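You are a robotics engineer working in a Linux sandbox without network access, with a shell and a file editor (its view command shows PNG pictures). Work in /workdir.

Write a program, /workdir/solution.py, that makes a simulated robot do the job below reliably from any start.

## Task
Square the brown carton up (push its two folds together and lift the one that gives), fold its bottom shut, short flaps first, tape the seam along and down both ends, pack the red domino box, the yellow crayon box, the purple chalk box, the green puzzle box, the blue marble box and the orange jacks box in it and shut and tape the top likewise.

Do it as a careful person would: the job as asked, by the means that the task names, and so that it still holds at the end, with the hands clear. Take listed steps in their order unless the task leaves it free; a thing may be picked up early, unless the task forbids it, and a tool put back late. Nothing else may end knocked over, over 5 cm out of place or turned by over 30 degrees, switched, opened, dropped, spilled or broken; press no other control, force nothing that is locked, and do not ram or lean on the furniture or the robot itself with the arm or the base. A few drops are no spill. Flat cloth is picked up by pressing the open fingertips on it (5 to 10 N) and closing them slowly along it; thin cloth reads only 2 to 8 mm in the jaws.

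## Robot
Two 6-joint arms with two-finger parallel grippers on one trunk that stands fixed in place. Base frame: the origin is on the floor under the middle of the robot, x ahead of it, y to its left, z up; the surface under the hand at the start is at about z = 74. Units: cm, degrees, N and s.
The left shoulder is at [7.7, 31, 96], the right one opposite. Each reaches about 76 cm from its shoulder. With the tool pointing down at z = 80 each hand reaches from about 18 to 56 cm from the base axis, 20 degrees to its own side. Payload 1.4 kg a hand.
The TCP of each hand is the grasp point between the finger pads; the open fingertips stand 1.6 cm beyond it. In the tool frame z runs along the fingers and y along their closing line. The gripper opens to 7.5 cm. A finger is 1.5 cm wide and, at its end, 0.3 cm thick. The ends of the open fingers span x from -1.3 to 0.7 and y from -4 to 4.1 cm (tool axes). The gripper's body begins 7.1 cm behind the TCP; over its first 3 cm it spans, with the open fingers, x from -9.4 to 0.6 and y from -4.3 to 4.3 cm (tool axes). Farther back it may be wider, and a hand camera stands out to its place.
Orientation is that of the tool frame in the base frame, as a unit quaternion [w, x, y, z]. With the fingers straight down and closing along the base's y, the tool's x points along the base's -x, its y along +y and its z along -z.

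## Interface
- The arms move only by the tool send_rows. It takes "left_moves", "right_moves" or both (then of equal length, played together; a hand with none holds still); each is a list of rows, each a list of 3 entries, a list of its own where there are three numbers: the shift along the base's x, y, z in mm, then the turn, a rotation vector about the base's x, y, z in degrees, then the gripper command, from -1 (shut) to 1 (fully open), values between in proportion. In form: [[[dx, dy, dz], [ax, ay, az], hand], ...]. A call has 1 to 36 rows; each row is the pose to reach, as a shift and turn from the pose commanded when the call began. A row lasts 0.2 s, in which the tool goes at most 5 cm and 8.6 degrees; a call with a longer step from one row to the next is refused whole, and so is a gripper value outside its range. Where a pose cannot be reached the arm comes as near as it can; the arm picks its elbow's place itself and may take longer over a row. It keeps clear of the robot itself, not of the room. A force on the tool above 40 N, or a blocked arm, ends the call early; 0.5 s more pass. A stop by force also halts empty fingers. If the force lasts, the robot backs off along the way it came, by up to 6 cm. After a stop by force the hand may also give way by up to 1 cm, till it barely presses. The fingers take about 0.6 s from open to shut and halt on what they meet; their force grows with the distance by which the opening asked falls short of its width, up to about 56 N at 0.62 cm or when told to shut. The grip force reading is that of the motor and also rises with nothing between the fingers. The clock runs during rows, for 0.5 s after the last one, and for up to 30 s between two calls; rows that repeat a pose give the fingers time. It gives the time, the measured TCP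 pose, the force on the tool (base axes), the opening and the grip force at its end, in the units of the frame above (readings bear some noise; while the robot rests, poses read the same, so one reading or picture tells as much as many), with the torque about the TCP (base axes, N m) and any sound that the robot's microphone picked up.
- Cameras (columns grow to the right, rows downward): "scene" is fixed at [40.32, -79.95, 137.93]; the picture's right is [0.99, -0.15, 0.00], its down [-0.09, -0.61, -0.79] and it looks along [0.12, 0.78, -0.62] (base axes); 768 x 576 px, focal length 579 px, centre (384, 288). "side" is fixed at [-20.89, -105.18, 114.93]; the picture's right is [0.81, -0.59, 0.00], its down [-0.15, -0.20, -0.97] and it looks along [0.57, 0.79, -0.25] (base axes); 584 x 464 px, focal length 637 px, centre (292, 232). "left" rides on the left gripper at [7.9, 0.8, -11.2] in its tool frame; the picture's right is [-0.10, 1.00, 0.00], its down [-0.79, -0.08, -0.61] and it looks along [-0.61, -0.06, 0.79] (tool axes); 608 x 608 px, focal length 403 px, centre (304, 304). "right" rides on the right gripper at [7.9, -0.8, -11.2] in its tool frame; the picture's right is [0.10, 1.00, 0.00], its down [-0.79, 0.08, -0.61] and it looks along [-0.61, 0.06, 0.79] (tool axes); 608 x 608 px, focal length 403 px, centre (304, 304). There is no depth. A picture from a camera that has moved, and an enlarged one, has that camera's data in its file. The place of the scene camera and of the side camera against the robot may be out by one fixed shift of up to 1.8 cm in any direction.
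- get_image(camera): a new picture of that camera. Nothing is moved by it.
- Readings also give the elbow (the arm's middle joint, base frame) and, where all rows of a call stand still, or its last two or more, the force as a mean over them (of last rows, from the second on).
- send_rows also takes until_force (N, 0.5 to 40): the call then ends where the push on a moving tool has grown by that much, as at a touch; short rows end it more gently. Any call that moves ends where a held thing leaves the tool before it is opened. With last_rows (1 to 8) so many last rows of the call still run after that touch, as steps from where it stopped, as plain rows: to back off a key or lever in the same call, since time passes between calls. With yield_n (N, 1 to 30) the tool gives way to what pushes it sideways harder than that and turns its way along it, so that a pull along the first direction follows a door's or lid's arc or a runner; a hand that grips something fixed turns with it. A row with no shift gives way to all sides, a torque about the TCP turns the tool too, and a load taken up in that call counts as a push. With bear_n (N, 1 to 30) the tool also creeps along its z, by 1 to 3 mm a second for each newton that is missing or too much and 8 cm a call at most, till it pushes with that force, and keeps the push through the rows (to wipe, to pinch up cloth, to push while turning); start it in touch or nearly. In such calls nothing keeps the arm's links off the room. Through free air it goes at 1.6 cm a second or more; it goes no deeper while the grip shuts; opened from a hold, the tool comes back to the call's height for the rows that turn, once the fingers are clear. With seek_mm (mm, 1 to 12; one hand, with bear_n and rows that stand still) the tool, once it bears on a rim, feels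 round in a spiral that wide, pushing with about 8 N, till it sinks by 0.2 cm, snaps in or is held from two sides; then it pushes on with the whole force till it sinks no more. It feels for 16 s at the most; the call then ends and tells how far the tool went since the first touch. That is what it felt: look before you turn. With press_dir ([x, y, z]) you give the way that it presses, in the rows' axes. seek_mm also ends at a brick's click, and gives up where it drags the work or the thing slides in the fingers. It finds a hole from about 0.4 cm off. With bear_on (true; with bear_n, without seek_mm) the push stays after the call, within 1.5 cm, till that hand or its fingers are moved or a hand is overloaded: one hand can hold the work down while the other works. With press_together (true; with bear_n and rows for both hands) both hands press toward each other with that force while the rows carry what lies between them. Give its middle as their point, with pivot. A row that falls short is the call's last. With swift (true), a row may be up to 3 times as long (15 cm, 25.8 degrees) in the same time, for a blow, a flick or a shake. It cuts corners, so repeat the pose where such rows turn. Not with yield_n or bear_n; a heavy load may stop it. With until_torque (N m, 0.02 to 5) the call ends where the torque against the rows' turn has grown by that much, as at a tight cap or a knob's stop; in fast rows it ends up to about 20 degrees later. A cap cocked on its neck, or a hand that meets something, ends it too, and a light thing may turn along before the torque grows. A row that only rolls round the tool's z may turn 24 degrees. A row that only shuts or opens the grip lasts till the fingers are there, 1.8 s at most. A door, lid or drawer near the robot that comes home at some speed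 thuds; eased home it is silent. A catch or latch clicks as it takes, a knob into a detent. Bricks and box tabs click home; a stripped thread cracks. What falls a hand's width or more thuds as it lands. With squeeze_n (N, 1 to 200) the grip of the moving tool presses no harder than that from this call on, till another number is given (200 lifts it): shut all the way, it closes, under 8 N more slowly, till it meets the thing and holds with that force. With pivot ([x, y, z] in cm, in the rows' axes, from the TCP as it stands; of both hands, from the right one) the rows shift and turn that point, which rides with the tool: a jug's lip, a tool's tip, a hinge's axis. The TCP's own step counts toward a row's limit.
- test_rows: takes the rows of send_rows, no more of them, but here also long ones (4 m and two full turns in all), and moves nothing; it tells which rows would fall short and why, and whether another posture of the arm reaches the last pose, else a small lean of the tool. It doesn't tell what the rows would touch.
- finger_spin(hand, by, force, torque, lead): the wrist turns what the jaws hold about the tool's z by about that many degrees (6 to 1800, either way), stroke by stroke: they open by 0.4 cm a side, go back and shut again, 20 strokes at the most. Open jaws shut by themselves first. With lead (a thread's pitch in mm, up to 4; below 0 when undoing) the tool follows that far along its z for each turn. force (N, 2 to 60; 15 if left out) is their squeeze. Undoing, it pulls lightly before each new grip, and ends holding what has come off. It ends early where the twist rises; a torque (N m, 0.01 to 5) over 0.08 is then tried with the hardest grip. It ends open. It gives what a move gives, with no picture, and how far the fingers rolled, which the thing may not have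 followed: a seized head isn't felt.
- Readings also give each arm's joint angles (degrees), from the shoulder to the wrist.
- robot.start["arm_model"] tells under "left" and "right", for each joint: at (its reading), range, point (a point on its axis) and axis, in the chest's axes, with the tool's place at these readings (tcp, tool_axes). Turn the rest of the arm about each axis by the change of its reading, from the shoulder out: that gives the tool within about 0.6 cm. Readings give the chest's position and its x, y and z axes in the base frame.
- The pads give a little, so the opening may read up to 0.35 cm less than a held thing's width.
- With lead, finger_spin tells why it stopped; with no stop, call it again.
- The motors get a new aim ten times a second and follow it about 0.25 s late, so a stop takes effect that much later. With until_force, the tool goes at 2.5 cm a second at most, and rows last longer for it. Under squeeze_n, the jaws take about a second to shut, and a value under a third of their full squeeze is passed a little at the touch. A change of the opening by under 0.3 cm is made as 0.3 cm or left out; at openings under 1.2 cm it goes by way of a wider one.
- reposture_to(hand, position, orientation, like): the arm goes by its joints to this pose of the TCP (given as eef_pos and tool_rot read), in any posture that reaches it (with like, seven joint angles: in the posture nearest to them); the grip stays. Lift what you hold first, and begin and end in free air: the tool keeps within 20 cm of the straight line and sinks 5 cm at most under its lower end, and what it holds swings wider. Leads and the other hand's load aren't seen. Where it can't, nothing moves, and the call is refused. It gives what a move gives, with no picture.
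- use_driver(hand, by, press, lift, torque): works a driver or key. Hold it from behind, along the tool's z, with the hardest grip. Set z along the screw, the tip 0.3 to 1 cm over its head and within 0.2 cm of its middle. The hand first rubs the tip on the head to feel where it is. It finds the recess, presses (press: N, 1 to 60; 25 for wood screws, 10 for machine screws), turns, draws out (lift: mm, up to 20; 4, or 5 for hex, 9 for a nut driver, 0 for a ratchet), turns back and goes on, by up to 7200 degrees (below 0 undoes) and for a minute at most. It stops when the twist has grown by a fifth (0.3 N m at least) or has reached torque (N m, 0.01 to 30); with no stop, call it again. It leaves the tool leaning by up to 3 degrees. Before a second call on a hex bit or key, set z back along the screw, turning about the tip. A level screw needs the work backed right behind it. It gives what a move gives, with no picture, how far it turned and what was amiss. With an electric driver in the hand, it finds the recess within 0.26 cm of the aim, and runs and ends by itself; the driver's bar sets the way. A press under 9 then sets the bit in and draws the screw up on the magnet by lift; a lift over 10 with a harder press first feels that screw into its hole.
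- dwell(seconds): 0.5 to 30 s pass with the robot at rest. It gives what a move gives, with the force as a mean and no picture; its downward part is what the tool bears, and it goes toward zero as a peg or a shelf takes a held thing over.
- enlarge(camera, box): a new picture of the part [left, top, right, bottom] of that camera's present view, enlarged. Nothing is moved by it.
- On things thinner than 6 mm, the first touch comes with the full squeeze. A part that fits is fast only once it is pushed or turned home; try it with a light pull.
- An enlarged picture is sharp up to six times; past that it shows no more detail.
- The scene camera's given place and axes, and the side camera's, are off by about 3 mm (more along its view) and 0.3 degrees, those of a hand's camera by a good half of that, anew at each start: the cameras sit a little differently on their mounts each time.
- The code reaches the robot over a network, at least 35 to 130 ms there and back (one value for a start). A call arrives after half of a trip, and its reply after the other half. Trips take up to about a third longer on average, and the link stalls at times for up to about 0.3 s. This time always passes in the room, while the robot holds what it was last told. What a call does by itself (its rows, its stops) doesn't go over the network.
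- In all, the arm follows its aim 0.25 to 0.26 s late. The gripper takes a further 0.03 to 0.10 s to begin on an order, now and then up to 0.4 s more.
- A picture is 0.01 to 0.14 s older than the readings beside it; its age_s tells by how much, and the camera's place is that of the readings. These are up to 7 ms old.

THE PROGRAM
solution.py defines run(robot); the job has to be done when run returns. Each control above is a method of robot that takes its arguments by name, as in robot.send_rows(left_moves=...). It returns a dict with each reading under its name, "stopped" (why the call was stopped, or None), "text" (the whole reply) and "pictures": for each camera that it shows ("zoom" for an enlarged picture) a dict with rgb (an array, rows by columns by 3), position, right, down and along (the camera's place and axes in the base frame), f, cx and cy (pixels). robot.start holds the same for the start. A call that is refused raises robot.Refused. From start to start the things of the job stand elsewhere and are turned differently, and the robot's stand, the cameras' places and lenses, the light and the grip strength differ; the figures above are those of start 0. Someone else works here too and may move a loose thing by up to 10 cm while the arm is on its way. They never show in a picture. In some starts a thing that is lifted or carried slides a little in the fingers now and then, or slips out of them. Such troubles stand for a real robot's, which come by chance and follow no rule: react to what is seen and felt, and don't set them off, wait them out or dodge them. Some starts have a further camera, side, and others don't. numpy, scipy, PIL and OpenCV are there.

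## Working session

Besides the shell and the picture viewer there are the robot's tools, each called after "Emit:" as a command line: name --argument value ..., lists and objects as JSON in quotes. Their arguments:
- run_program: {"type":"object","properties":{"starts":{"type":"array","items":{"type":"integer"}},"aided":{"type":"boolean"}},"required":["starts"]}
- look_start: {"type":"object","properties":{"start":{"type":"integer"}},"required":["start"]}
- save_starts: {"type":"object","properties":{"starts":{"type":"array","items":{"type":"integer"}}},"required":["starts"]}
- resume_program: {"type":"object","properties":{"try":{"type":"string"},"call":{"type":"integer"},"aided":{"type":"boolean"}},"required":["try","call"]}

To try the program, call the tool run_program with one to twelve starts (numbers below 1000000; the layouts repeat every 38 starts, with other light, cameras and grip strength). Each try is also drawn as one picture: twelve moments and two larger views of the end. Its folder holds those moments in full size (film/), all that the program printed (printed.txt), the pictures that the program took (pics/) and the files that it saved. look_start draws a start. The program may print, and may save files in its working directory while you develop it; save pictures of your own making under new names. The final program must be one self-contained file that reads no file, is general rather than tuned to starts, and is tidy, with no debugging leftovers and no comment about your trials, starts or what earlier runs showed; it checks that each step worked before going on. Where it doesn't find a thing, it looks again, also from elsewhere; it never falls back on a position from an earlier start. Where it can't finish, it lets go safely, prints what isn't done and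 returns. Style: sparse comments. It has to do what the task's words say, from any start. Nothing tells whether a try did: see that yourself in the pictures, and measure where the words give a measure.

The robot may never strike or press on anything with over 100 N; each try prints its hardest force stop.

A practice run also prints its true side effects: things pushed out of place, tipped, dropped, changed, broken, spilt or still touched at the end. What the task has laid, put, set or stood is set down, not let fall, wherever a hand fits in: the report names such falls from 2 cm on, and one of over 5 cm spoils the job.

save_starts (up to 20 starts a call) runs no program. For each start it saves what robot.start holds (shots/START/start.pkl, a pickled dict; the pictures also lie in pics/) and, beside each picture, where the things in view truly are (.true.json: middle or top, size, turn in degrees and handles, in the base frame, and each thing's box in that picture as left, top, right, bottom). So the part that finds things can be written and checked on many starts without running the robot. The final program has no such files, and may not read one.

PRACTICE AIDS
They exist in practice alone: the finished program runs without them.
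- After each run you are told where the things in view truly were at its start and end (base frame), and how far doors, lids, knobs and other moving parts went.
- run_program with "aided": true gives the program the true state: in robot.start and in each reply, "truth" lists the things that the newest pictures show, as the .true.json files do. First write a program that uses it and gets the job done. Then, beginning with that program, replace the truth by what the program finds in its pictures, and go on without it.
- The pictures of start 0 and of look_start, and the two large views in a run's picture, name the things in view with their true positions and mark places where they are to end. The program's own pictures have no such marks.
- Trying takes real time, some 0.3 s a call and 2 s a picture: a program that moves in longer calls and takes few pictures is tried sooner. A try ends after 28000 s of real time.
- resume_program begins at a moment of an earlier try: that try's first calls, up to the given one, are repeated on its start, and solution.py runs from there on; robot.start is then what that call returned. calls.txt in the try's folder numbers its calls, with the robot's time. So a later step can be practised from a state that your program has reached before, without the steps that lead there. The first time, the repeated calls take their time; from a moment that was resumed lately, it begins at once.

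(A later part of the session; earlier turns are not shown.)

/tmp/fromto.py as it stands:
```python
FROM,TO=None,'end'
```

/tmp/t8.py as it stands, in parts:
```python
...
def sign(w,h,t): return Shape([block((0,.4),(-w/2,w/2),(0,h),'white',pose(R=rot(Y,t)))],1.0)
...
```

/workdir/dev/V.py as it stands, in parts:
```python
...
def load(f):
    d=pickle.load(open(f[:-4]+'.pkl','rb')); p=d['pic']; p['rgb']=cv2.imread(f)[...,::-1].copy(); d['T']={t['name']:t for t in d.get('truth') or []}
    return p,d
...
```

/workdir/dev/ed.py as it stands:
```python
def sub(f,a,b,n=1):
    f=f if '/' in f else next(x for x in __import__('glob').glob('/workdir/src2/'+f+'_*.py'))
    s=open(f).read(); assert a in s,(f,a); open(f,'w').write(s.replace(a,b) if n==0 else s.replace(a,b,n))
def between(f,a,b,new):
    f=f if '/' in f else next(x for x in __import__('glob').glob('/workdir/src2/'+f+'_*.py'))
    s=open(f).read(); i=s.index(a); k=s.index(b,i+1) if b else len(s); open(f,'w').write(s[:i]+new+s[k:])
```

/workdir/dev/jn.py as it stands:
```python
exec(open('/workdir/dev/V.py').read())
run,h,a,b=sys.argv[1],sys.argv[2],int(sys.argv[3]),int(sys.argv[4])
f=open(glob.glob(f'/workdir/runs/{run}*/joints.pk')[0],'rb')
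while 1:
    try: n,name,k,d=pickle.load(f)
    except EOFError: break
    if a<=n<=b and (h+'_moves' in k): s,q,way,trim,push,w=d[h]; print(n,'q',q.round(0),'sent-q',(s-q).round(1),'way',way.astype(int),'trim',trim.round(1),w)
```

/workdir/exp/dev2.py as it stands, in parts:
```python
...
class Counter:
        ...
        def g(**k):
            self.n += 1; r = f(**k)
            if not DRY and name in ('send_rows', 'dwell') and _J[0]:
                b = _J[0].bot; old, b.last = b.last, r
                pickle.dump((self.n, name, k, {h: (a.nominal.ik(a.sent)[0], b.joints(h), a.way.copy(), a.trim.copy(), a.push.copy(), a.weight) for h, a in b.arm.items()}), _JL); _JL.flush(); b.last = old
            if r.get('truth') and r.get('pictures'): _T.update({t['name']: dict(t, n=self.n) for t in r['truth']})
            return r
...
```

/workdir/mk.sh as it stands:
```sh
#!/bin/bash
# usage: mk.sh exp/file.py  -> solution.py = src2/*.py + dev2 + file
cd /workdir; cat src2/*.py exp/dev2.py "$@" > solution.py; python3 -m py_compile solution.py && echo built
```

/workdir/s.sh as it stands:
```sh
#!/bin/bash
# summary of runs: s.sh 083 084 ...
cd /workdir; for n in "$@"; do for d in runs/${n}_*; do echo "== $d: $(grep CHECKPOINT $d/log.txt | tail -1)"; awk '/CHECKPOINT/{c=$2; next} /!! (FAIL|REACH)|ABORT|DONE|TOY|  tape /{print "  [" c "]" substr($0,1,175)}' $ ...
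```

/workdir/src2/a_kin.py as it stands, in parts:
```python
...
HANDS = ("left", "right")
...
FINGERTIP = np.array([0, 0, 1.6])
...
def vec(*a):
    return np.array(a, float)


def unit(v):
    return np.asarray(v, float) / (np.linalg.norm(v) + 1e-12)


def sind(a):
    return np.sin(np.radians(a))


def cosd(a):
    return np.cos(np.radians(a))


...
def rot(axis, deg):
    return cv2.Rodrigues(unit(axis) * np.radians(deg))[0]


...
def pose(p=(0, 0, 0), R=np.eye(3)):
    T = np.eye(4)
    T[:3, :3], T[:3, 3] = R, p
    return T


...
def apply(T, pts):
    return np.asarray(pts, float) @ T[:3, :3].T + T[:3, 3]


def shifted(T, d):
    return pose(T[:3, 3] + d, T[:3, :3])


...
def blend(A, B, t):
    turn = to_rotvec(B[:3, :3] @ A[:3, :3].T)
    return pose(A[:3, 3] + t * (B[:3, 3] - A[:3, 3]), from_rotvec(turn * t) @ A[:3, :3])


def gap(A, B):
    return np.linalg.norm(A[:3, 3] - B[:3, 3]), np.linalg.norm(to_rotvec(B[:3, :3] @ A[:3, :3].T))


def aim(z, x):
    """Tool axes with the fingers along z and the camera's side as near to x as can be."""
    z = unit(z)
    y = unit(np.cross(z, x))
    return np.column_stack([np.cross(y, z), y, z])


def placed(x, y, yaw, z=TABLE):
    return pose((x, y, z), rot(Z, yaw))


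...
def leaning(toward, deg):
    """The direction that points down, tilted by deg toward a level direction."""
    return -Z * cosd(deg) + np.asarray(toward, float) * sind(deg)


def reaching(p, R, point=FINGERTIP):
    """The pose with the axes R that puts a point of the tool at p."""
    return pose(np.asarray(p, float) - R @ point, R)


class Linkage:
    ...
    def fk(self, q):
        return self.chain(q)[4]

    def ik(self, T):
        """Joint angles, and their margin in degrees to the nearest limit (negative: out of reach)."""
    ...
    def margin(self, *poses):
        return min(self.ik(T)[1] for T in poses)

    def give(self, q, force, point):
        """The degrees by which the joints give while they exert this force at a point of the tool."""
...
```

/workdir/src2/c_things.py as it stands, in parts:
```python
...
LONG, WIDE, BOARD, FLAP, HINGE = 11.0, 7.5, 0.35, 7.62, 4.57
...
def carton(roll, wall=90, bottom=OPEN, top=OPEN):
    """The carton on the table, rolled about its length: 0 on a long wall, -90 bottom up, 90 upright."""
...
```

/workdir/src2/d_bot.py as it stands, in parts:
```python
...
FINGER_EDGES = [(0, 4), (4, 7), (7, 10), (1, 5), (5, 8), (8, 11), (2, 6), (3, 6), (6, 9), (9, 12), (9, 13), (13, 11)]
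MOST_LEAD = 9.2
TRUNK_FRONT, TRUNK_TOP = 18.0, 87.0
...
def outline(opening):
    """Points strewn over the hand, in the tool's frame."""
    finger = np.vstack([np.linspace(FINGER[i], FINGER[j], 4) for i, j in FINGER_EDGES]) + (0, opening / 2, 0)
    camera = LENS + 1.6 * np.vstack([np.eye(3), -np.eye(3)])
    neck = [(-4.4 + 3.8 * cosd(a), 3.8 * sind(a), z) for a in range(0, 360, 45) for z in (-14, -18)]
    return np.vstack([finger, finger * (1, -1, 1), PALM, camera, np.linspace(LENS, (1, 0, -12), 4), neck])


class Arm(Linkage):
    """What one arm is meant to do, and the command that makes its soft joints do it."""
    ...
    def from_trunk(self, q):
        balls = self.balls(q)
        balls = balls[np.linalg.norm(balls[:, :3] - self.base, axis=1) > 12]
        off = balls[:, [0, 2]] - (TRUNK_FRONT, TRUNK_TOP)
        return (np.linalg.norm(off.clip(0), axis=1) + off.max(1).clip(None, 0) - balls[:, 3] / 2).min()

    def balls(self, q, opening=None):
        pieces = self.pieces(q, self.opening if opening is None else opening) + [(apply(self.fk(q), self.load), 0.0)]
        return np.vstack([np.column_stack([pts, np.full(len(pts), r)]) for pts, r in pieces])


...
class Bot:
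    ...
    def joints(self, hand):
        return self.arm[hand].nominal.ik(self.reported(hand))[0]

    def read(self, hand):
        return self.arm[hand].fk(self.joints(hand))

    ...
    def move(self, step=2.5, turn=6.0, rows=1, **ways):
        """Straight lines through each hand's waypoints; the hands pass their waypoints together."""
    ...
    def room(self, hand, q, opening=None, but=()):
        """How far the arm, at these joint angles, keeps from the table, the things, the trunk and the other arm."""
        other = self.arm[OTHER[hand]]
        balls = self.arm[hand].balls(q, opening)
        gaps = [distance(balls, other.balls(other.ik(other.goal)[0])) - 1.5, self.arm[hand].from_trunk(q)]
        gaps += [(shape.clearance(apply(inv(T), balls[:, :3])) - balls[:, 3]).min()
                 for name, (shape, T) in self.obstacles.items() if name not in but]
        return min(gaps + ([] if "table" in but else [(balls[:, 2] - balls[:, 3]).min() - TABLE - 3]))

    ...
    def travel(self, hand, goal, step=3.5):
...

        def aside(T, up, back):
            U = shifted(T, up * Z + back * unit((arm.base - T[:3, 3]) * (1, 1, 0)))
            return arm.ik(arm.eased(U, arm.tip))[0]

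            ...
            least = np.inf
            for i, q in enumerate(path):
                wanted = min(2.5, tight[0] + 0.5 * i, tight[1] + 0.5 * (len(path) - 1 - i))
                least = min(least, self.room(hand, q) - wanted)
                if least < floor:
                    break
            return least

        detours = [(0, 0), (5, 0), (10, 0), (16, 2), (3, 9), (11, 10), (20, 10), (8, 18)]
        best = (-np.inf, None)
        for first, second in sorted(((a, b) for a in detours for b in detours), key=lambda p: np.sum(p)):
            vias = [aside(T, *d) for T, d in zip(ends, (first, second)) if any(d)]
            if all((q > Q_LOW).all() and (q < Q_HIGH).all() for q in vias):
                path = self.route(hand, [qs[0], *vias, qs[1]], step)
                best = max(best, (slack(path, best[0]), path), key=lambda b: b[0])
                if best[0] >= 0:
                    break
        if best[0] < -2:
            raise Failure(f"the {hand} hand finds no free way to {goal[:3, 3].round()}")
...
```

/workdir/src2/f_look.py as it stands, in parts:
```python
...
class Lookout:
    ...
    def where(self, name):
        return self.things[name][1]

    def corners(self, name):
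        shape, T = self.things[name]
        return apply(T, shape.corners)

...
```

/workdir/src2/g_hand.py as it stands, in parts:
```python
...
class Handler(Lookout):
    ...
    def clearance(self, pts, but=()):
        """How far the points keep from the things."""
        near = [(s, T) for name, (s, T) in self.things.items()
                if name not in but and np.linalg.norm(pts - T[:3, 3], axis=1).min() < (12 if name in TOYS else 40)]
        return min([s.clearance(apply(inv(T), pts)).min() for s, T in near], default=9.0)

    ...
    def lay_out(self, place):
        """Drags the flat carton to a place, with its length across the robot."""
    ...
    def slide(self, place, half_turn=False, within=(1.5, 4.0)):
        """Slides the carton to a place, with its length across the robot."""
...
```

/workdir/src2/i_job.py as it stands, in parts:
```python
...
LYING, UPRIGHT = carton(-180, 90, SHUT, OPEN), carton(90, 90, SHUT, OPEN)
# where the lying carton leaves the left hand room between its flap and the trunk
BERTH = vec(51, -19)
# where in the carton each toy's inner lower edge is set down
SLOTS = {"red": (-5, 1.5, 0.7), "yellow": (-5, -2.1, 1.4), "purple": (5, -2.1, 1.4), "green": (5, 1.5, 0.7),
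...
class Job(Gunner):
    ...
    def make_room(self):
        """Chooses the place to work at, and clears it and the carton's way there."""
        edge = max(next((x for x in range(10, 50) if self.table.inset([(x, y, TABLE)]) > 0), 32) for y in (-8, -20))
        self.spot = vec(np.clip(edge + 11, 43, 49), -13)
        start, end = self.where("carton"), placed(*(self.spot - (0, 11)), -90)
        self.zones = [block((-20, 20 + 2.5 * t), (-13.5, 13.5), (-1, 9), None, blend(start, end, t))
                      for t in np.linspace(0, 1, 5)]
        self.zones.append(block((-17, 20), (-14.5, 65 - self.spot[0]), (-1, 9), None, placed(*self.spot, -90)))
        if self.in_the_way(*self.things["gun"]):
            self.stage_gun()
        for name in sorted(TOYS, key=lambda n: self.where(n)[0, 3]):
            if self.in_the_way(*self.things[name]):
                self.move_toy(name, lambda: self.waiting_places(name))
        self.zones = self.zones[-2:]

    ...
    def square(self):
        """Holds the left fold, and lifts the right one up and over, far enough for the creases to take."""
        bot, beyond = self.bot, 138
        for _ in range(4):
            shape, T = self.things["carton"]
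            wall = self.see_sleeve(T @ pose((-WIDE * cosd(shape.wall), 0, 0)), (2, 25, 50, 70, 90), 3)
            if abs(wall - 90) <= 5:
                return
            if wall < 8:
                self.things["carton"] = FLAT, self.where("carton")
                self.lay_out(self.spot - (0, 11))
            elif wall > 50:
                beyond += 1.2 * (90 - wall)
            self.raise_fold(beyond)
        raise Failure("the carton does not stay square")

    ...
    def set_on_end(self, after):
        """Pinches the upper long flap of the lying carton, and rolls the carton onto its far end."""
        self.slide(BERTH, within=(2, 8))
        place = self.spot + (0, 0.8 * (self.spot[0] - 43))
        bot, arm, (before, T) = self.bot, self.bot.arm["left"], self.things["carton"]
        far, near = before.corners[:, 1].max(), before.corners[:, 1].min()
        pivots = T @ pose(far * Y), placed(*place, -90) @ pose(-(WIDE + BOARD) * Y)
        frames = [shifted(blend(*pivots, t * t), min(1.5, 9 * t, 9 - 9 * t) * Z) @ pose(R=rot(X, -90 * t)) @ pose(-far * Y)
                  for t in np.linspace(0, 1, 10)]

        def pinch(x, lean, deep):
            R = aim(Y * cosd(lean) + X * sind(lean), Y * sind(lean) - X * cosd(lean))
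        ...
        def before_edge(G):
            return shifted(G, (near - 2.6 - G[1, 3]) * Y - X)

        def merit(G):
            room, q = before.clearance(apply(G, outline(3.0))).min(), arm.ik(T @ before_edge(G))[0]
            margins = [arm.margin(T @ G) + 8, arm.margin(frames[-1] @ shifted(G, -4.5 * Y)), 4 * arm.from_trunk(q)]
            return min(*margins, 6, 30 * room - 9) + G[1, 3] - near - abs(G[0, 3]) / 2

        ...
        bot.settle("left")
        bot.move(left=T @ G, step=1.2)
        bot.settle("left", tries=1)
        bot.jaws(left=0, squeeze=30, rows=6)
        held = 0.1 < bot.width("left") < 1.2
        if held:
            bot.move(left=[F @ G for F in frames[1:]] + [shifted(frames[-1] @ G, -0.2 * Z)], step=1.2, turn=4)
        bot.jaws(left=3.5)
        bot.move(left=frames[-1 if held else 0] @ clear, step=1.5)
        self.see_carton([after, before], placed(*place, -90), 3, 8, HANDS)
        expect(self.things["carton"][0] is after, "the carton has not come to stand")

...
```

```bash
cd /workdir && sed -i 's/for n in "$@"; do for d in runs\/${n}_\*/for n in "${@:-$(ls runs | tail -1 | cut -c1-3)}"; do for d in runs\/${n}_*/' s.sh; cat t.sh; for s in 1 2 4; do echo S$s; grep raise_fold runs/083_start$s/trace.txt | grep -v "settle\|jaws" | sed 's/square:[0-9]*>raise_fold//; s/ w0.0//g' | head -$([ $s = 1 ] && echo 12 || echo 19) | grep " p\[" | cut -c1-150; done; grep -B3 -A1 "other arm" runs/083_start4/log.txt | cut -c1-200
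```

```text
#!/bin/bash
# usage: t.sh from to : trace lines of the last run
cd /workdir; d=${RUN:-$(ls -d runs/* | tail -1)}; awk -v a=$1 -v b=$2 '$1>=a && $1<=b' $d/trace.txt | sed 's/  */ /g; s/\[ /[/g; s/ \]/]/g' | cut -c1-220
S1
182 :1786 l [43.3 -3.5 73.7] e[-0.4  0.4 -0.3] r1 p[-0. -0. -3.] r [ 45.5 -44.7  74.1] e[-0.   0.2  0.1] r1 p[-0. -0. -3.]
183 :1788 l [43.3 -3.5 73.7] e[-0.4  0.4 -0.3] r1 p[-0. -0. -3.] r [ 45.5 -44.8  74.3] e[-0.   0.1 -0.1] r2
184 :1790 l [43.8 -4.5 73.8] e[-0.   1.   0.1] r1 p[ 0. -4. -3.] r [ 45.2 -42.3  74.2] e[-0.2  0.1 -0.2] r1 p[-0.  4. -0.]
185 :1792 l [43.7 -4.6 73.9] e[-0.   0.8  0.2] r2 p[ 0. -9. -3.] r [ 45.2 -42.2  74.2] e[-0.2  0.2 -0.2] r1 p[-0.  9. -0.]
186 :1795 l [43.8 -4.5 74. ] e[0.  0.1 0.3] r0 p[ 0. -9. -3.] r [ 45.4 -42.   76.3] e[-0.   0.2 -0.6] r1 p[-0.  9. -0.]
187 :1797 l [43.8 -4.8 74.1] e[ 0.1 -0.2  0.4] r1 p[  1. -19.  -3.] r [ 45.3 -41.5  76.7] e[-0.1  0.6 -0.1] r1 p[-1. 19. -0.]
188 :1804 l [43.8 -4.8 74.1] e[ 0.1 -0.2  0.4] r1 p[  1. -19.  -3.] r [ 45.2 -41.1  77.9] e[-0.2  1.  -0.3] r1 p[-1. 19. -0.]
189 :1804 l [43.9 -4.7 74. ] e[ 0.2 -0.2  0.3] r1 p[  1. -14.  -3.] r [ 45.4 -40.5  80.2] e[-0.   0.9 -0.1] r1 p[-1. 14. -0.]
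190 :1804 l [44.  -4.6 73.9] e[ 0.2 -0.   0.2] r1 p[ 0. -8. -3.] r [ 45.4 -38.6  83.4] e[0.1 0.4 0. ] r1 p[-0.  8. -0.]
191 :1804 l [44.  -4.5 73.9] e[0.2 0.1 0.2] r1 p[ 0. -4. -3.] r [ 45.3 -36.1  85.9] e[ 0.1 -0.2  0.2] r1 p[-0.  4. -0.]
192 :1804 l [44.  -4.4 73.9] e[0.2 0.2 0.2] r1 p[ 0. -2. -3.] r [ 45.1 -32.7  87.7] e[ 0.1 -0.4  0.5] r2 p[-0.  2. -0.]
S2
161 :1786 l [42.3 -3.9 73.7] e[-0.6  0.2 -0.3] r1 p[-0. -0. -3.] r [ 43.1 -45.1  73.9] e[-0.4  0.  -0.1] r1 p[-0. -0. -3.]
162 :1788 l [42.3 -3.9 73.7] e[-0.7  0.2 -0.3] r1 p[-0. -0. -3.] r [ 43.1 -45.1  74.1] e[-0.3  0.  -0.2] r1
165 :1790 l [42.7 -4.8 73.8] e[-0.2  0.8  0.1] r2 p[ 0. -4. -3.] r [ 43.2 -42.8  74. ] e[-0.3 -0.1 -0.2] r0 p[-0.  4. -0.]
166 :1792 l [42.7 -5.  73.8] e[-0.2  0.7  0.2] r2 p[ 0. -9. -3.] r [ 43.  -42.6  73.9] e[-0.4  0.  -0.3] r1 p[-0.  9. -0.]
167 :1795 l [42.8 -4.9 73.9] e[-0.1  0.   0.2] r1 p[ 0. -9. -3.] r [ 43.4 -42.5  76.4] e[-0.   0.1 -0.4] r0 p[-0.  9. -0.]
168 :1797 l [42.7 -5.2 74.1] e[-0.2 -0.3  0.4] r1 p[  0. -20.  -3.] r [ 43.3 -42.1  76.5] e[-0.1  0.5 -0.3] r1 p[-0. 20. -0.]
169 :1804 l [42.7 -5.2 74.1] e[-0.2 -0.3  0.4] r1 p[  0. -20.  -3.] r [ 43.4 -42.   78. ] e[ 0.   0.6 -0.1] r1 p[-0. 20. -0.]
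170 :1804 l [42.7 -5.1 74. ] e[-0.2 -0.1  0.3] r1 p[  0. -14.  -3.] r [ 43.5 -41.8  80.1] e[ 0.1  0.  -0. ] r1 p[-0. 14. -0.]
171 :1804 l [42.8 -4.9 73.9] e[-0.1  0.1  0.2] r1 p[ 0. -8. -3.] r [ 43.7 -40.9  83.9] e[ 0.3 -1.5  0.7] r3 p[-0.  8. -0.]
172 :1804 l [42.8 -4.8 73.8] e[-0.1  0.2  0.2] r1 p[ 0. -4. -3.] r [ 43.5 -39.8  87.3] e[ 0.2 -3.4  1.7] r6 p[-0.  4. -0.]
173 :1804 l [42.8 -4.7 73.8] e[-0.1  0.3  0.1] r1 p[ 0. -2. -3.] r [ 43.3 -38.4  90.1] e[ 0.1 -5.7  3. ] r10 p[-0.  2. -0.]
192 :1786 l [42.3 -2.5 73.7] e[-0.6  0.3 -0.3] r2 p[-0. -0. -3.] r [ 43.6 -43.5  73.9] e[-0.2  0.2 -0.1] r1 p[-0. -0. -3.]
193 :1788 l [42.3 -2.5 73.7] e[-0.6  0.3 -0.3] r2 p[-0. -0. -3.] r [ 43.6 -43.6  74. ] e[-0.2  0.2 -0.2] r1
197 :1790 l [42.7 -3.3 73.7] e[-0.3  0.9  0.1] r2 p[ 0. -4. -3.] r [ 43.7 -41.3  74. ] e[-0.1 -0.1 -0.2] r0 p[-0.  4. -0.]
198 :1792 l [42.6 -3.5 73.8] e[-0.3  0.8  0.1] r2 p[ 0. -9. -3.] r [ 43.5 -41.2  74. ] e[-0.2  0.1 -0.2] r0 p[-0.  9. -0.]
199 :1795 l [43.3 -3.6 73.9] e[ 0.4 -0.1  0.2] r1 p[ 0. -9. -3.] r [ 43.6 -41.2  76.4] e[-0.1 -0.  -0.3] r1 p[-0.  9. -0.]
200 :1797 l [43.2 -3.9 74.1] e[ 0.3 -0.5  0.4] r2 p[  0. -20.  -3.] r [ 43.7 -40.8  76.6] e[-0.1  0.4 -0.1] r1 p[-0. 20. -0.]
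S4
200 :1786 l [42.6 -4.  73.6] e[-0.5  0.3 -0.4] r1 p[-0. -0. -3.] r [ 43.6 -45.3  74.1] e[-0.4  0.   0.1] r0 p[-0. -0. -3.]
201 :1788 l [42.6 -4.  73.6] e[-0.5  0.3 -0.4] r1 p[-0. -0. -3.] r [ 43.5 -45.3  74.3] e[-0.5  0.1 -0.1] r0
205 :1790 l [43.1 -5.  73.6] e[-0.   0.8  0. ] r2 p[ 0. -4. -3.] r [ 44.2 -42.1  74.3] e[ 0.3  0.7 -0.1] r1 p[-0.  4. -0.]
206 :1792 l [43.1 -5.1 73.7] e[-0.   0.7  0.1] r2 p[ 0. -9. -3.] r [ 44.2 -41.9  74.2] e[ 0.2  0.9 -0.2] r2 p[-0.  9. -0.]
207 :1795 l [43.2 -5.1 73.8] e[0.1 0.  0.2] r0 p[ 0. -9. -3.] r [ 44.1 -41.7  76.4] e[ 0.2  0.2 -0.6] r2 p[-0.  9. -0.]
208 :1797 l [43.3 -5.4 74. ] e[ 0.2 -0.3  0.4] r1 p[  0. -19.  -3.] r [ 44.3 -41.3  76.7] e[ 0.3  0.6 -0.2] r2 p[-0. 19. -0.]
209 :1804 l [43.3 -5.4 74. ] e[ 0.2 -0.3  0.4] r1 p[  0. -19.  -3.] r [ 44.2 -41.2  78.1] e[ 0.3  0.6 -0.2] r2 p[-0. 19. -0.]
210 :1804 l [43.2 -5.3 73.9] e[ 0.1 -0.1  0.3] r1 p[  0. -14.  -3.] r [ 44.5 -41.   80.2] e[ 0.6  0.1 -0.1] r2 p[-0. 14. -0.]
211 :1804 l [43.2 -5.1 73.8] e[0.1 0.1 0.2] r1 p[ 0. -8. -3.] r [ 44.5 -40.2  84.2] e[ 0.6 -1.5  0.8] r2 p[-0.  8. -0.]
212 :1804 l [43.2 -5.  73.7] e[0.1 0.2 0.2] r1 p[ 0. -4. -3.] r [ 44.3 -39.   87.7] e[ 0.5 -3.4  1.9] r6 p[-0.  4. -0.]
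213 :1804 l [43.2 -4.9 73.7] e[0.1 0.3 0.1] r1 p[ 0. -2. -3.] r [ 44.1 -37.5  90.6] e[ 0.4 -5.5  3.3] r11 p[-0.  2. -0.]
232 :1786 l [42.9 -2.6 73.5] e[-0.5  0.2 -0.5] r2 p[-0. -0. -3.] r [ 42.6 -43.7  74.1] e[-0.3  0.2  0.1] r1 p[-0. -0. -3.]
233 :1788 l [42.9 -2.6 73.6] e[-0.6  0.2 -0.4] r2 p[-0. -0. -3.] r [ 42.6 -43.8  74.2] e[-0.3  0.1 -0.1] r1
237 :1790 l [43.1 -3.4 73.6] e[-0.3  0.9  0. ] r2 p[-0. -4. -3.] r [ 43.  -40.7  74.2] e[ 0.   0.6 -0.2] r1 p[ 0.  4. -0.]
238 :1792 l [43.2 -3.6 73.6] e[-0.2  0.8  0.1] r2 p[-0. -9. -3.] r [ 43.  -40.5  74.1] e[ 0.   0.9 -0.2] r1 p[ 0.  9. -0.]
239 :1795 l [43.3 -3.6 73.8] e[-0.2  0.   0.2] r1 p[-0. -9. -3.] r [ 42.9 -40.3  76.3] e[-0.1  0.2 -0.6] r1 p[ 0.  9. -0.]
240 :1797 l [43.3 -3.9 73.9] e[-0.1 -0.3  0.4] r1 p[ -0. -20.  -3.] r [ 42.9 -39.9  76.5] e[-0.1  0.5 -0.4] r2 p[ 0. 20. -0.]
   carton(48.1,-29.9,-68) sign(70.7,-27.9,2) gun(54.5,-62.0,0)e[-0.6  0.4]0 yellow(57.0,19.6,9)e[-0.6  0.8]0 green(44.7,11.5,75)e[-0.5  0.7]-0 blue(34.0,20.9,55)e[-0.8  0.4]-1 purple(30.0,8.0,20)e[-1.
  spot [ 43. -13.]
CHECKPOINT room call 138 t 230.0 real 170
  !! STOP lay_out:1422>approach:1397 row 8 (row 8: the arm would meet the other arm; short by 3.2 cm and 2.0 degrees)
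  !! FAIL approach:1397>travel:838 row 8 (row 8: the arm would meet the other arm; short by 3.2 cm and 2.0 degrees)
  see persist:2221>recover:2213 (48.1,-29.8,-68)->(48.1,-29.9,-68) r0 w2 n222 sh0.99 sc0.90 v1 | [45.7, -23.6, 74.2] yaw -68.0 tilt 0 wall 2.0 
```

```bash
cd /workdir && grep -n "STIFF\|STICT" src2/a_kin.py | head -3; grep -h "blocked" runs/0[3-7]*/log.txt | cut -c1-150 | sort | uniq -c | sort -rn | head -8; cat > /tmp/q.py <<'EOF'
import numpy as np
for f in 'a_kin b_see c_things d_bot'.split(): exec(open(f'/workdir/src2/{f}.py').read())
np.set_printoptions(precision=1,suppress=True,linewidth=200)
A={h:Arm(h) for h in HANDS}
for x,y,yaw in ((43,-24,-90),(47,-24,-90),(47,-18,-90),(47,-24,-75),(47,-24,-60),(47,-20,-70)):
    C=placed(x,y,yaw); u,v=C[:3,0],C[:3,1]; o=[]
    for h,s,leans in (('left',-1,(36,50,62)),('right',1,(28,))):
        for lean in leans:
            w=u if h=='left' else -u
            T=reaching(apply(C,(18.5*s,0,0)),aim(leaning(u,lean),-v)); q,m=A[h].ik(T); f=27*w-3*Z*(h=='left'); g=A[h].give(q,f,FINGERTIP)
            o.append(f'{h[0]}{lean}: m{m:.0f} F{27*9.2/gap(A[h].fk(q+g),A[h].fk(q))[0]:.0f}'+(f' {g.round()}' if lean in(36,28) else ''))
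    print(x,y,yaw,' | '.join(o))
EOF
python3 /tmp/q.py; for r in runs/05[4-9]*/trace.txt runs/06[0-2]*/trace.txt; do grep -H "raise_fold" $r | grep -E "p\[ *-?[0-9.]+ +-(2[0-9])" | head -2 | sed 's/trace.txt//; s/square:[0-9]*>raise_fold//; s/ w0.0//g' | cut -c1-170; done
```

```text
23:STIFFNESS = np.array([80.0, 80, 80, 10, 10, 10])  # N m/rad
24:STICTION = np.array([0.3, 1.2, 0.7, 0.9, 1.1, 1.0])  # degrees
192:        return np.degrees(torque / STIFFNESS)
      1 ABORT Failure('stopped in row 2 (left hand): the arm was blocked (hand on something outside); the commanded pose is now the measured one') [('main', 2
      1 ABORT Failure('stopped in row 10 (left hand): the arm was blocked (hand on something outside); the commanded pose is now the measured one') [('main', 
      1   !! STOP stopped in row 9 (right hand): the arm was blocked; the commanded pose is now the measured one
      1   !! STOP stopped in row 9 (left hand): the arm was blocked; the commanded pose is now the measured one
      1   !! STOP square:1636>raise_fold:1669 stopped in row 2 (left hand): the arm was blocked (hand on something outside); the commanded pose is now the mea
      1   !! STOP square:1636>raise_fold:1669 stopped in row 10 (left hand): the arm was blocked (hand on something outside); the commanded pose is now the me
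      1   !! STOP slide:1489>clamp:1460 stopped in row 4 (left hand): the arm was blocked (hand on something outside); the commanded pose is now the measured 
      1   !! STOP main:2025>ramp:2022 stopped in row 1 (left hand): the arm was blocked (hand on something outside); the commanded pose is now the measured on
43 -24 -90 l36: m45 F20 [  7.  -1.  -3. -16. -14.   5.] | l50: m45 F25 | l62: m35 F33 | r28: m54 F21 [  7.   0.   1.   3. -24.   6.]
47 -24 -90 l36: m24 F19 [  8.  -1.  -2. -15. -15.   5.] | l50: m37 F24 | l62: m34 F30 | r28: m46 F19 [  8.   0.   1.   3. -24.   6.]
47 -18 -90 l36: m36 F20 [  8.  -1.  -2. -13. -17.   5.] | l50: m42 F26 | l62: m30 F32 | r28: m42 F19 [  8.  -0.  -0.  -2. -25.   6.]
47 -24 -75 l36: m64 F16 [  5.  -2.  -5. -23.  -9.   5.] | l50: m55 F21 | l62: m48 F28 | r28: m39 F18 [  8.   1.   2.  11. -22.   6.]
47 -24 -60 l36: m43 F13 [  2.  -3.  -7. -28.  -1.   5.] | l50: m41 F15 | l62: m25 F20 | r28: m32 F16 [  7.   2.   3.  18. -19.   6.]
47 -20 -70 l36: m61 F16 [  4.  -2.  -6. -24.  -8.   5.] | l50: m57 F21 | l62: m38 F28 | r28: m35 F18 [  8.   1.   2.  11. -22.   6.]
runs/054_start8/:168 :1669 l [43.2 -5.6 74.3] e[ 0.3 -0.6  0.5] r2 p[ -0. -27.  -3.] r [ 42.7 -41.5  77.5] e[-0.1  0.9  0.4] r1 p[ 0. 27. -0.]
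runs/054_start8/:169 :1676 l [43.4 -5.5 74.3] e[ 0.4 -0.6  0.5] r2 p[ -0. -22.  -3.] r [ 42.9 -41.3  79.1] e[0.  1.1 0.7] r1 p[ 0. 22. -0.]
runs/059_start0/:172 :1669 l [44.  -5.6 74.3] e[-0.2 -0.5  0.5] r1 p[ -1. -27.  -3.] r [ 42.7 -41.6  77.2] e[-0.4  0.9  0.2] r2 p[ 1. 27. -0.]
runs/059_start0/:173 :1676 l [43.9 -5.5 74.2] e[-0.2 -0.3  0.4] r1 p[ -1. -22.  -3.] r [ 42.8 -41.3  78.7] e[-0.3  1.2  0.3] r1 p[ 1. 22. -0.]
runs/060_start4/:202 :1669 l [43.7 -5.8 74. ] e[ 0.2 -0.3  0.5] r1 p[  0. -20.  -3.] r [ 43.6 -42.   76.5] e[-0.   0.7 -0.4] r1 p[-0. 20. -0.]
```

```bash
cd /workdir && for f in $(grep -l "ramp" runs/0*/log.txt); do echo $f; cut -c1-170 $f | head -40; done; for f in $(grep -l "raise_fold.*blocked" runs/0*/log.txt); do echo $f; grep raise_fold $(dirname $f)/trace.txt | tail -3 | sed 's/square:[0-9]*>raise_fold//; s/ w0.0//g'| cut -c1-170; done; grep -l bear_n runs/*/solution.py exp/*.py 2>/dev/null | head
```

```text
runs/061_start4/log.txt
  !! STOP main:2025>ramp:2022 stopped in row 1 (left hand): the arm was blocked (hand on something outside); the commanded pose is now the measured one
  !! FAIL main:2025>ramp:2022 stopped in row 1 (left hand): the arm was blocked (hand on something outside); the commanded pose is
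hold20 20:l9.2/19 r8.2/17 3.0s ; 21:l9.7/20 r8.6/17 0.8s ; 22:l10.2/21 r9.0/18 0.8s ; STOP at 23,1: clock: 349.5|left_eef_pos: [44.14, -6.15, 76.8]|left_tool_rot: [0.035,
fast 27:l0.8/2 r1.6/4 1.2s ; 27:l0.3/1 r1.3/3 1.0s ; 27:l0.3/1 r1.3/2 1.5s ; 27:l0.3/1 r1.2/2 2.6s
slow 30:l0.5/1 r1.3/3 6.6s
one 27:l0.7/2 r1.1/2 1.1s ; 27:l0.4/1 r1.0/2 0.9s ; 27:l0.4/1 r1.0/2 0.8s ; 27:l0.4/1 r1.0/2 1.2s
runs/059_start4/log.txt
180 :1665 l [42.5 -6.5 73.7] e[-0.1  0.5  0.2] r2 p[ 1. -9. -3.] r [ 45.4 -43.7  74.2] e[-0.2  0.3 -0.2] r1 p[-1.  9. -0.]
181 :1668 l [42.6 -6.5 73.8] e[ 0.1 -0.   0.3] r1 p[ 1. -9. -3.] r [ 45.5 -43.5  76.5] e[-0.   0.1 -0.5] r1 p[-1.  9. -0.]
182 :1669 l [43.  -6.7 74. ] e[0. 0. 0.] r0 r [ 45.6 -43.7  77.9] e[0. 0. 0.] r0
runs/060_start4/log.txt
200 :1669 l [43.7 -5.7 73.9] e[ 0.1 -0.2  0.4] r0 p[  0. -15.  -3.] r [ 43.6 -42.3  76.5] e[-0.   0.4 -0.4] r1 p[-0. 15. -0.]
202 :1669 l [43.7 -5.8 74. ] e[ 0.2 -0.3  0.5] r1 p[  0. -20.  -3.] r [ 43.6 -42.   76.5] e[-0.   0.7 -0.4] r1 p[-0. 20. -0.]
204 :1669 l [43.6 -5.3 73.8] e[0. 0. 0.] r0 r [ 43.5 -42.5  76.9] e[0. 0. 0.] r0
```

```bash
cd /workdir && RUN=runs/083_start4 ./t.sh 139 150 | cut -c1-150; python3 dev/jn.py 2>&1 | tail -1; cat > /tmp/q.py <<'EOF'
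import pickle,numpy as np
for f in 'a_kin b_see c_things d_bot'.split(): exec(open(f'/workdir/src2/{f}.py').read())
np.set_printoptions(precision=1,suppress=True,linewidth=200)
f=open('/workdir/runs/083_start4/joints.pk','rb'); K={}
try:
    while True: n,name,k,d=pickle.load(f); K[n]=d
except EOFError: pass
A={h:Arm(h) for h in HANDS}
names=np.array(['fing']*28+['palm']*18+['neck']*2+['wrist']*3+['fore']*6+['upper']*6+['cam']*3)
for n in sorted(K):
    if 140<=n<=148:
        a,b=[A[h].balls(K[n][h][1],0.0) for h in HANDS]; D=np.linalg.norm(a[:,None,:3]-b[:,:3],axis=2)-a[:,3:]-b[:,3]; i,k=np.unravel_index(D.argmin(),D.shape)
        print(n,round(D.min(),1),names[i],a[i],names[k],b[k])
EOF
python3 /tmp/q.py
```

```text
139 stand_back:865>travel:838 l [34. 37.2 99.9] e[-0.3 -0.1 -0.1] r1 w6.99
140 stand_back:865>travel:838 r [23. -20.3 100.6] e[0.2 -0. 0.1] r1 w7.26
142 lay_out:1421>jaws:785 l [33.9 37.1 99.9] e[-0.4 -0.1 -0.1] r1 w0.0 r [22.8 -20.5 100.6] e[-0. -0.2 0.] r1 w0.0
143 approach:1397>travel:838 l [40.6 -23. 79.5] e[-0.3 -0.3 0.1] r1 w0.0
144 approach:1397>travel:838 r [36.2 -20.2 100.2] e[0. 0. 0.] r0 w0.0
145 let_go:1284>jaws:785 l [40.7 -23.1 79.6] e[-0.3 -0.4 0.2] r1 w0.0
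146 recover:2200>let_go:1286 l [40.7 -23.2 79.7] e[-0. -0.1 0.1] r0 w0.0
147 let_go:1284>jaws:785 r [36.3 -20.2 100.2] e[0.1 -0. 0.1] r0 w0.0
148 recover:2200>let_go:1286 r [36.1 -20.3 100.5] e[-0.1 -0. 0.2] r0 w0.0
149 stand_back:865>travel:838 l [25.7 35.1 99.7] e[0.1 0.2 -0.2] r1 w0.0
150 stand_back:865>travel:838 r [34.3 -30.1 100.8] e[-0.1 -0.1 0.2] r1 w0.0
IndexError: list index out of range
140 42.7 upper [  8.6  30.7 117.1   4.3] palm [ 26.5 -12.7 114.7   0. ]
142 42.8 upper [  8.6  30.7 117.1   4.3] palm [ 26.5 -12.8 114.6   0. ]
143 7.3 fore [ 32.6  -6.  103.7   3.8] palm [ 27.2 -12.6 110.8   0. ]
144 2.8 wrist [ 38.3 -13.7  96.8   4.6] fing [ 37.8 -19.9 100.7   0. ]
145 2.8 wrist [ 38.3 -13.6  96.7   4.6] fing [ 37.9 -19.9 100.7   0. ]
146 2.7 wrist [ 38.3 -13.7  96.8   4.6] fing [ 37.9 -19.9 100.7   0. ]
147 2.7 wrist [ 38.3 -13.7  96.8   4.6] fing [ 37.9 -19.9 100.7   0. ]
148 2.9 wrist [ 38.3 -13.7  96.8   4.6] fing [ 37.8 -19.9 100.9   0. ]
```

```bash
cd /workdir && cat > /tmp/e.py <<'EOF'
exec(open('/workdir/dev/ed.py').read())
sub('d','''other.balls(other.ik(other.goal)[0])) - 1.5, self''','''other.balls(other.ik(other.goal)[0])) - 3, self''')
sub('d','''        def aside(T, up, back):
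            U = shifted(T, up * Z + back * unit((arm.base - T[:3, 3]) * (1, 1, 0)))''','''        def aside(T, up, back, out=0):
            U = shifted(T, up * Z + back * unit((arm.base - T[:3, 3]) * (1, 1, 0)) + out * arm.side * Y)''')
sub('d','''(20, 10), (8, 18)]''','''(20, 10), (8, 18), (3, 2, 16)]''')
sub('d','''key=lambda p: np.sum(p)):''','''key=lambda p: sum(p[0] + p[1])):''')
sub('d','MOST_LEAD = 9.2','MOST_LEAD = 9.9')
sub('i','''        self.slide(BERTH, within=(2, 8))
''','''        if self.things["carton"][0].roll:
            self.slide(self.berth + (1, 5), within=(2.5, 8))
''')
between('i','# where the lying carton leaves','# where in the carton each','')
sub('i','''        start, end = self.where("carton"), placed(*(self.spot - (0, 11)), -90)''','''        self.berth = vec(max(self.spot[0], 47), -24)
        start, end = self.where("carton"), placed(*self.berth, -90)''')
sub('i','self.lay_out(self.spot - (0, 11))','self.lay_out(self.berth)')
sub('i','(-14.5, 65 - self.spot[0])','(-14.5, 16)')
sub('i','''            return shifted(G, (near - 2.6 - G[1, 3]) * Y - X)''','''            raised = G @ pose(R=rot(X, 14 * np.sign(G[2, 1])))
            return shifted(raised, (near - 2.4 - G[1, 3]) * Y - X)''')
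sub('i','''            margins = [arm.margin(T @ G) + 8, arm.margin(frames[-1] @ shifted(G, -4.5 * Y)), 4 * arm.from_trunk(q)]''',
'''            margins = [arm.margin(T @ G) + 8, arm.margin(frames[-1] @ shifted(G, -4.5 * Y)), 4 * arm.from_trunk(q),
                       4 * arm.from_trunk(arm.ik(T @ G)[0])]''')
sub('i','''        bot.move(left=frames[-1 if held else 0] @ clear, step=1.5)''','''        bot.move(left=frames[-1] @ shifted(G, clear[:3, 3] - G[:3, 3]) if held else T @ clear, step=1.5)''')
EOF
python3 /tmp/e.py; cat > /tmp/q.py <<'EOF'
import numpy as np
for f in 'a_kin b_see c_things d_bot'.split(): exec(open(f'/workdir/src2/{f}.py').read())
arm=Arm('left')
for before,places in ((carton(0),[(43,-13),(49,-8)]),):
  for place in places:
   for y in (-20,-15):
    out=[]
    for x in (44,45.5,47,49,51):
        T=placed(x,y,-90); far, near = before.corners[:, 1].max(), before.corners[:, 1].min()
        pivots = T @ pose(far * Y), placed(*place, -90) @ pose(-(WIDE + BOARD) * Y)
        frames = [shifted(blend(*pivots, t * t), min(1.5, 9 * t, 9 - 9 * t) * Z) @ pose(R=rot(X, -90 * t)) @ pose(-far * Y) for t in np.linspace(0, 1, 10)]
        def pinch(x, lean, deep):
            R = aim(Y * cosd(lean) + X * sind(lean), Y * sind(lean) - X * cosd(lean))
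            return reaching((x, near + deep, 2 * WIDE + 1.5 * BOARD), R, vec(-0.3, 0, 1.2))
        def before_edge(G):
            raised = G @ pose(R=rot(X, 14 * np.sign(G[2, 1])))
            return shifted(raised, (near - 2.4 - G[1, 3]) * Y - X)
        def parts(G):
            room, q = before.clearance(apply(G, outline(3.0))).min(), arm.ik(T @ before_edge(G))[0]
            return [arm.margin(T @ G) + 8, arm.margin(frames[-1] @ shifted(G, -4.5 * Y)), 4 * arm.from_trunk(q),4*arm.from_trunk(arm.ik(T@G)[0]),30*room-9]
        def merit(G): return min(*parts(G),6)+ G[1, 3] - near - abs(G[0, 3]) / 2
        p=max(product((1, 0, -2, -4), (45, 52, 60, 68), (2.6, 3.2, 4)),key=lambda p:merit(pinch(*p)))
        out.append(f'{x}:{p}{np.round(parts(pinch(*p))).astype(int).tolist()}'.replace(' ',''))
    print(place,y,*out, before_edge(pinch(*p))[2,2].round(2), round(arm.margin(T@before_edge(pinch(*p)))))
EOF
python3 /tmp/q.py
```

```text
(43, -13) -20 44:(0,60,2.6)[16,-1,0,2,14] 45.5:(-2,60,2.6)[14,3,3,4,14] 47:(-2,60,2.6)[15,3,4,8,14] 49:(-4,60,2.6)[14,8,10,13,13] 51:(-4,60,2.6)[16,8,18,19,13] -0.24 27
(43, -13) -15 44:(0,60,2.6)[7,-1,0,1,14] 45.5:(-2,60,2.6)[5,3,3,3,14] 47:(-2,60,2.6)[7,3,4,6,14] 49:(-4,60,2.6)[6,8,10,11,13] 51:(-4,60,2.6)[8,8,18,18,13] -0.24 21
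(49, -8) -20 44:(-4,68,3.2)[9,0,0,6,-4] 45.5:(-4,68,3.2)[10,0,3,10,-4] 47:(-4,68,3.2)[12,0,6,14,-4] 49:(-4,68,3.2)[14,0,14,21,-4] 51:(-4,68,3.2)[16,0,21,28,-4] -0.24 25
(49, -8) -15 44:(-4,68,3.2)[1,0,0,4,-4] 45.5:(-4,68,3.2)[2,0,3,8,-4] 47:(-4,68,3.2)[4,0,6,13,-4] 49:(-4,68,3.2)[7,0,14,19,-4] 51:(-4,68,3.2)[9,0,21,26,-4] -0.24 22
```

```bash
cd /workdir; ls; wc -l src2/*.py; cat go.sh; cat exp/f3.py; cat s.sh; cat l.sh
```

```text
__pycache__
dev
dry.sh
exp
go.sh
l.sh
mk.sh
o.sh
pics
runs
s.sh
shots
solution.py
src
src2
start0
t.sh
v.sh
   206 src2/a_kin.py
   288 src2/b_see.py
    51 src2/c_things.py
   378 src2/d_bot.py
    76 src2/e_cal.py
   146 src2/f_look.py
   375 src2/g_hand.py
   173 src2/h_gun.py
   569 src2/i_job.py
  2262 total
#!/bin/bash
# usage: go.sh FROM|- TO [file]
cd /workdir; f=$([ "$1" = - ] && echo None || echo "'$1'"); echo "FROM,TO=$f,'$2'" > /tmp/fromto.py; ./mk.sh ${3:-exp/f3.py} /tmp/fromto.py
[ "$1" != - ] && grep "CHECKPOINT ${1#*/} " runs/${1%/*}/log.txt
NAMES=['cal','survey','room','square','stand','half','turned','taped','upright',*TOYS,'half2','turned2','taped2','end']
def main(robot):
    j=begin(robot,FROM); steps=dict(zip(NAMES,j.steps())); name=FROM and FROM.split('/')[1]
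    if FROM: j.held={h:(*t,None,5.5)[:4] for h,t in j.held.items()}; sh=j.things['carton'][0]; j.things['carton']=(UPRIGHT if sh.roll==90 and name in ('upright','back',*TOYS) else sh),j.where('carton'); sh.__dict__.setdefault('flaps',(0,0,0))
    for name in NAMES[NAMES.index({'back':'orange'}.get(name,name))+1 if FROM else 0:NAMES.index(TO)+1]:
        j.persist(steps[name][1])
        if name in ('survey','room','end'): report(j)
        if name in TOYS: toys(j,name)
        if name=='room': log('  spot',j.spot)
        checkpoint(j,name)
    if TO=='end': j.leave(); log('DONE')
#!/bin/bash
# summary of runs: s.sh 083 084 ...
cd /workdir; for n in "${@:-$(ls runs | tail -1 | cut -c1-3)}"; do for d in runs/${n}_*; do echo "== $d: $(grep CHECKPOINT $d/log.txt | tail -1)"; awk '/CHECKPOINT/{c=$2; next} /!! (FAIL|REACH)|ABORT|DONE|TOY|  tape /{print "  [" c "]" substr($0,1,175)}' $d/log.txt | grep -v "${EX:-zzzz}"; done; done
#!/bin/bash
cd /workdir; d=$(ls -d runs/* | tail -1); for f in ${d%%_*}_*/log.txt; do echo $f; grep -v "${1:-^$}" $f | cut -c1-230; done
```

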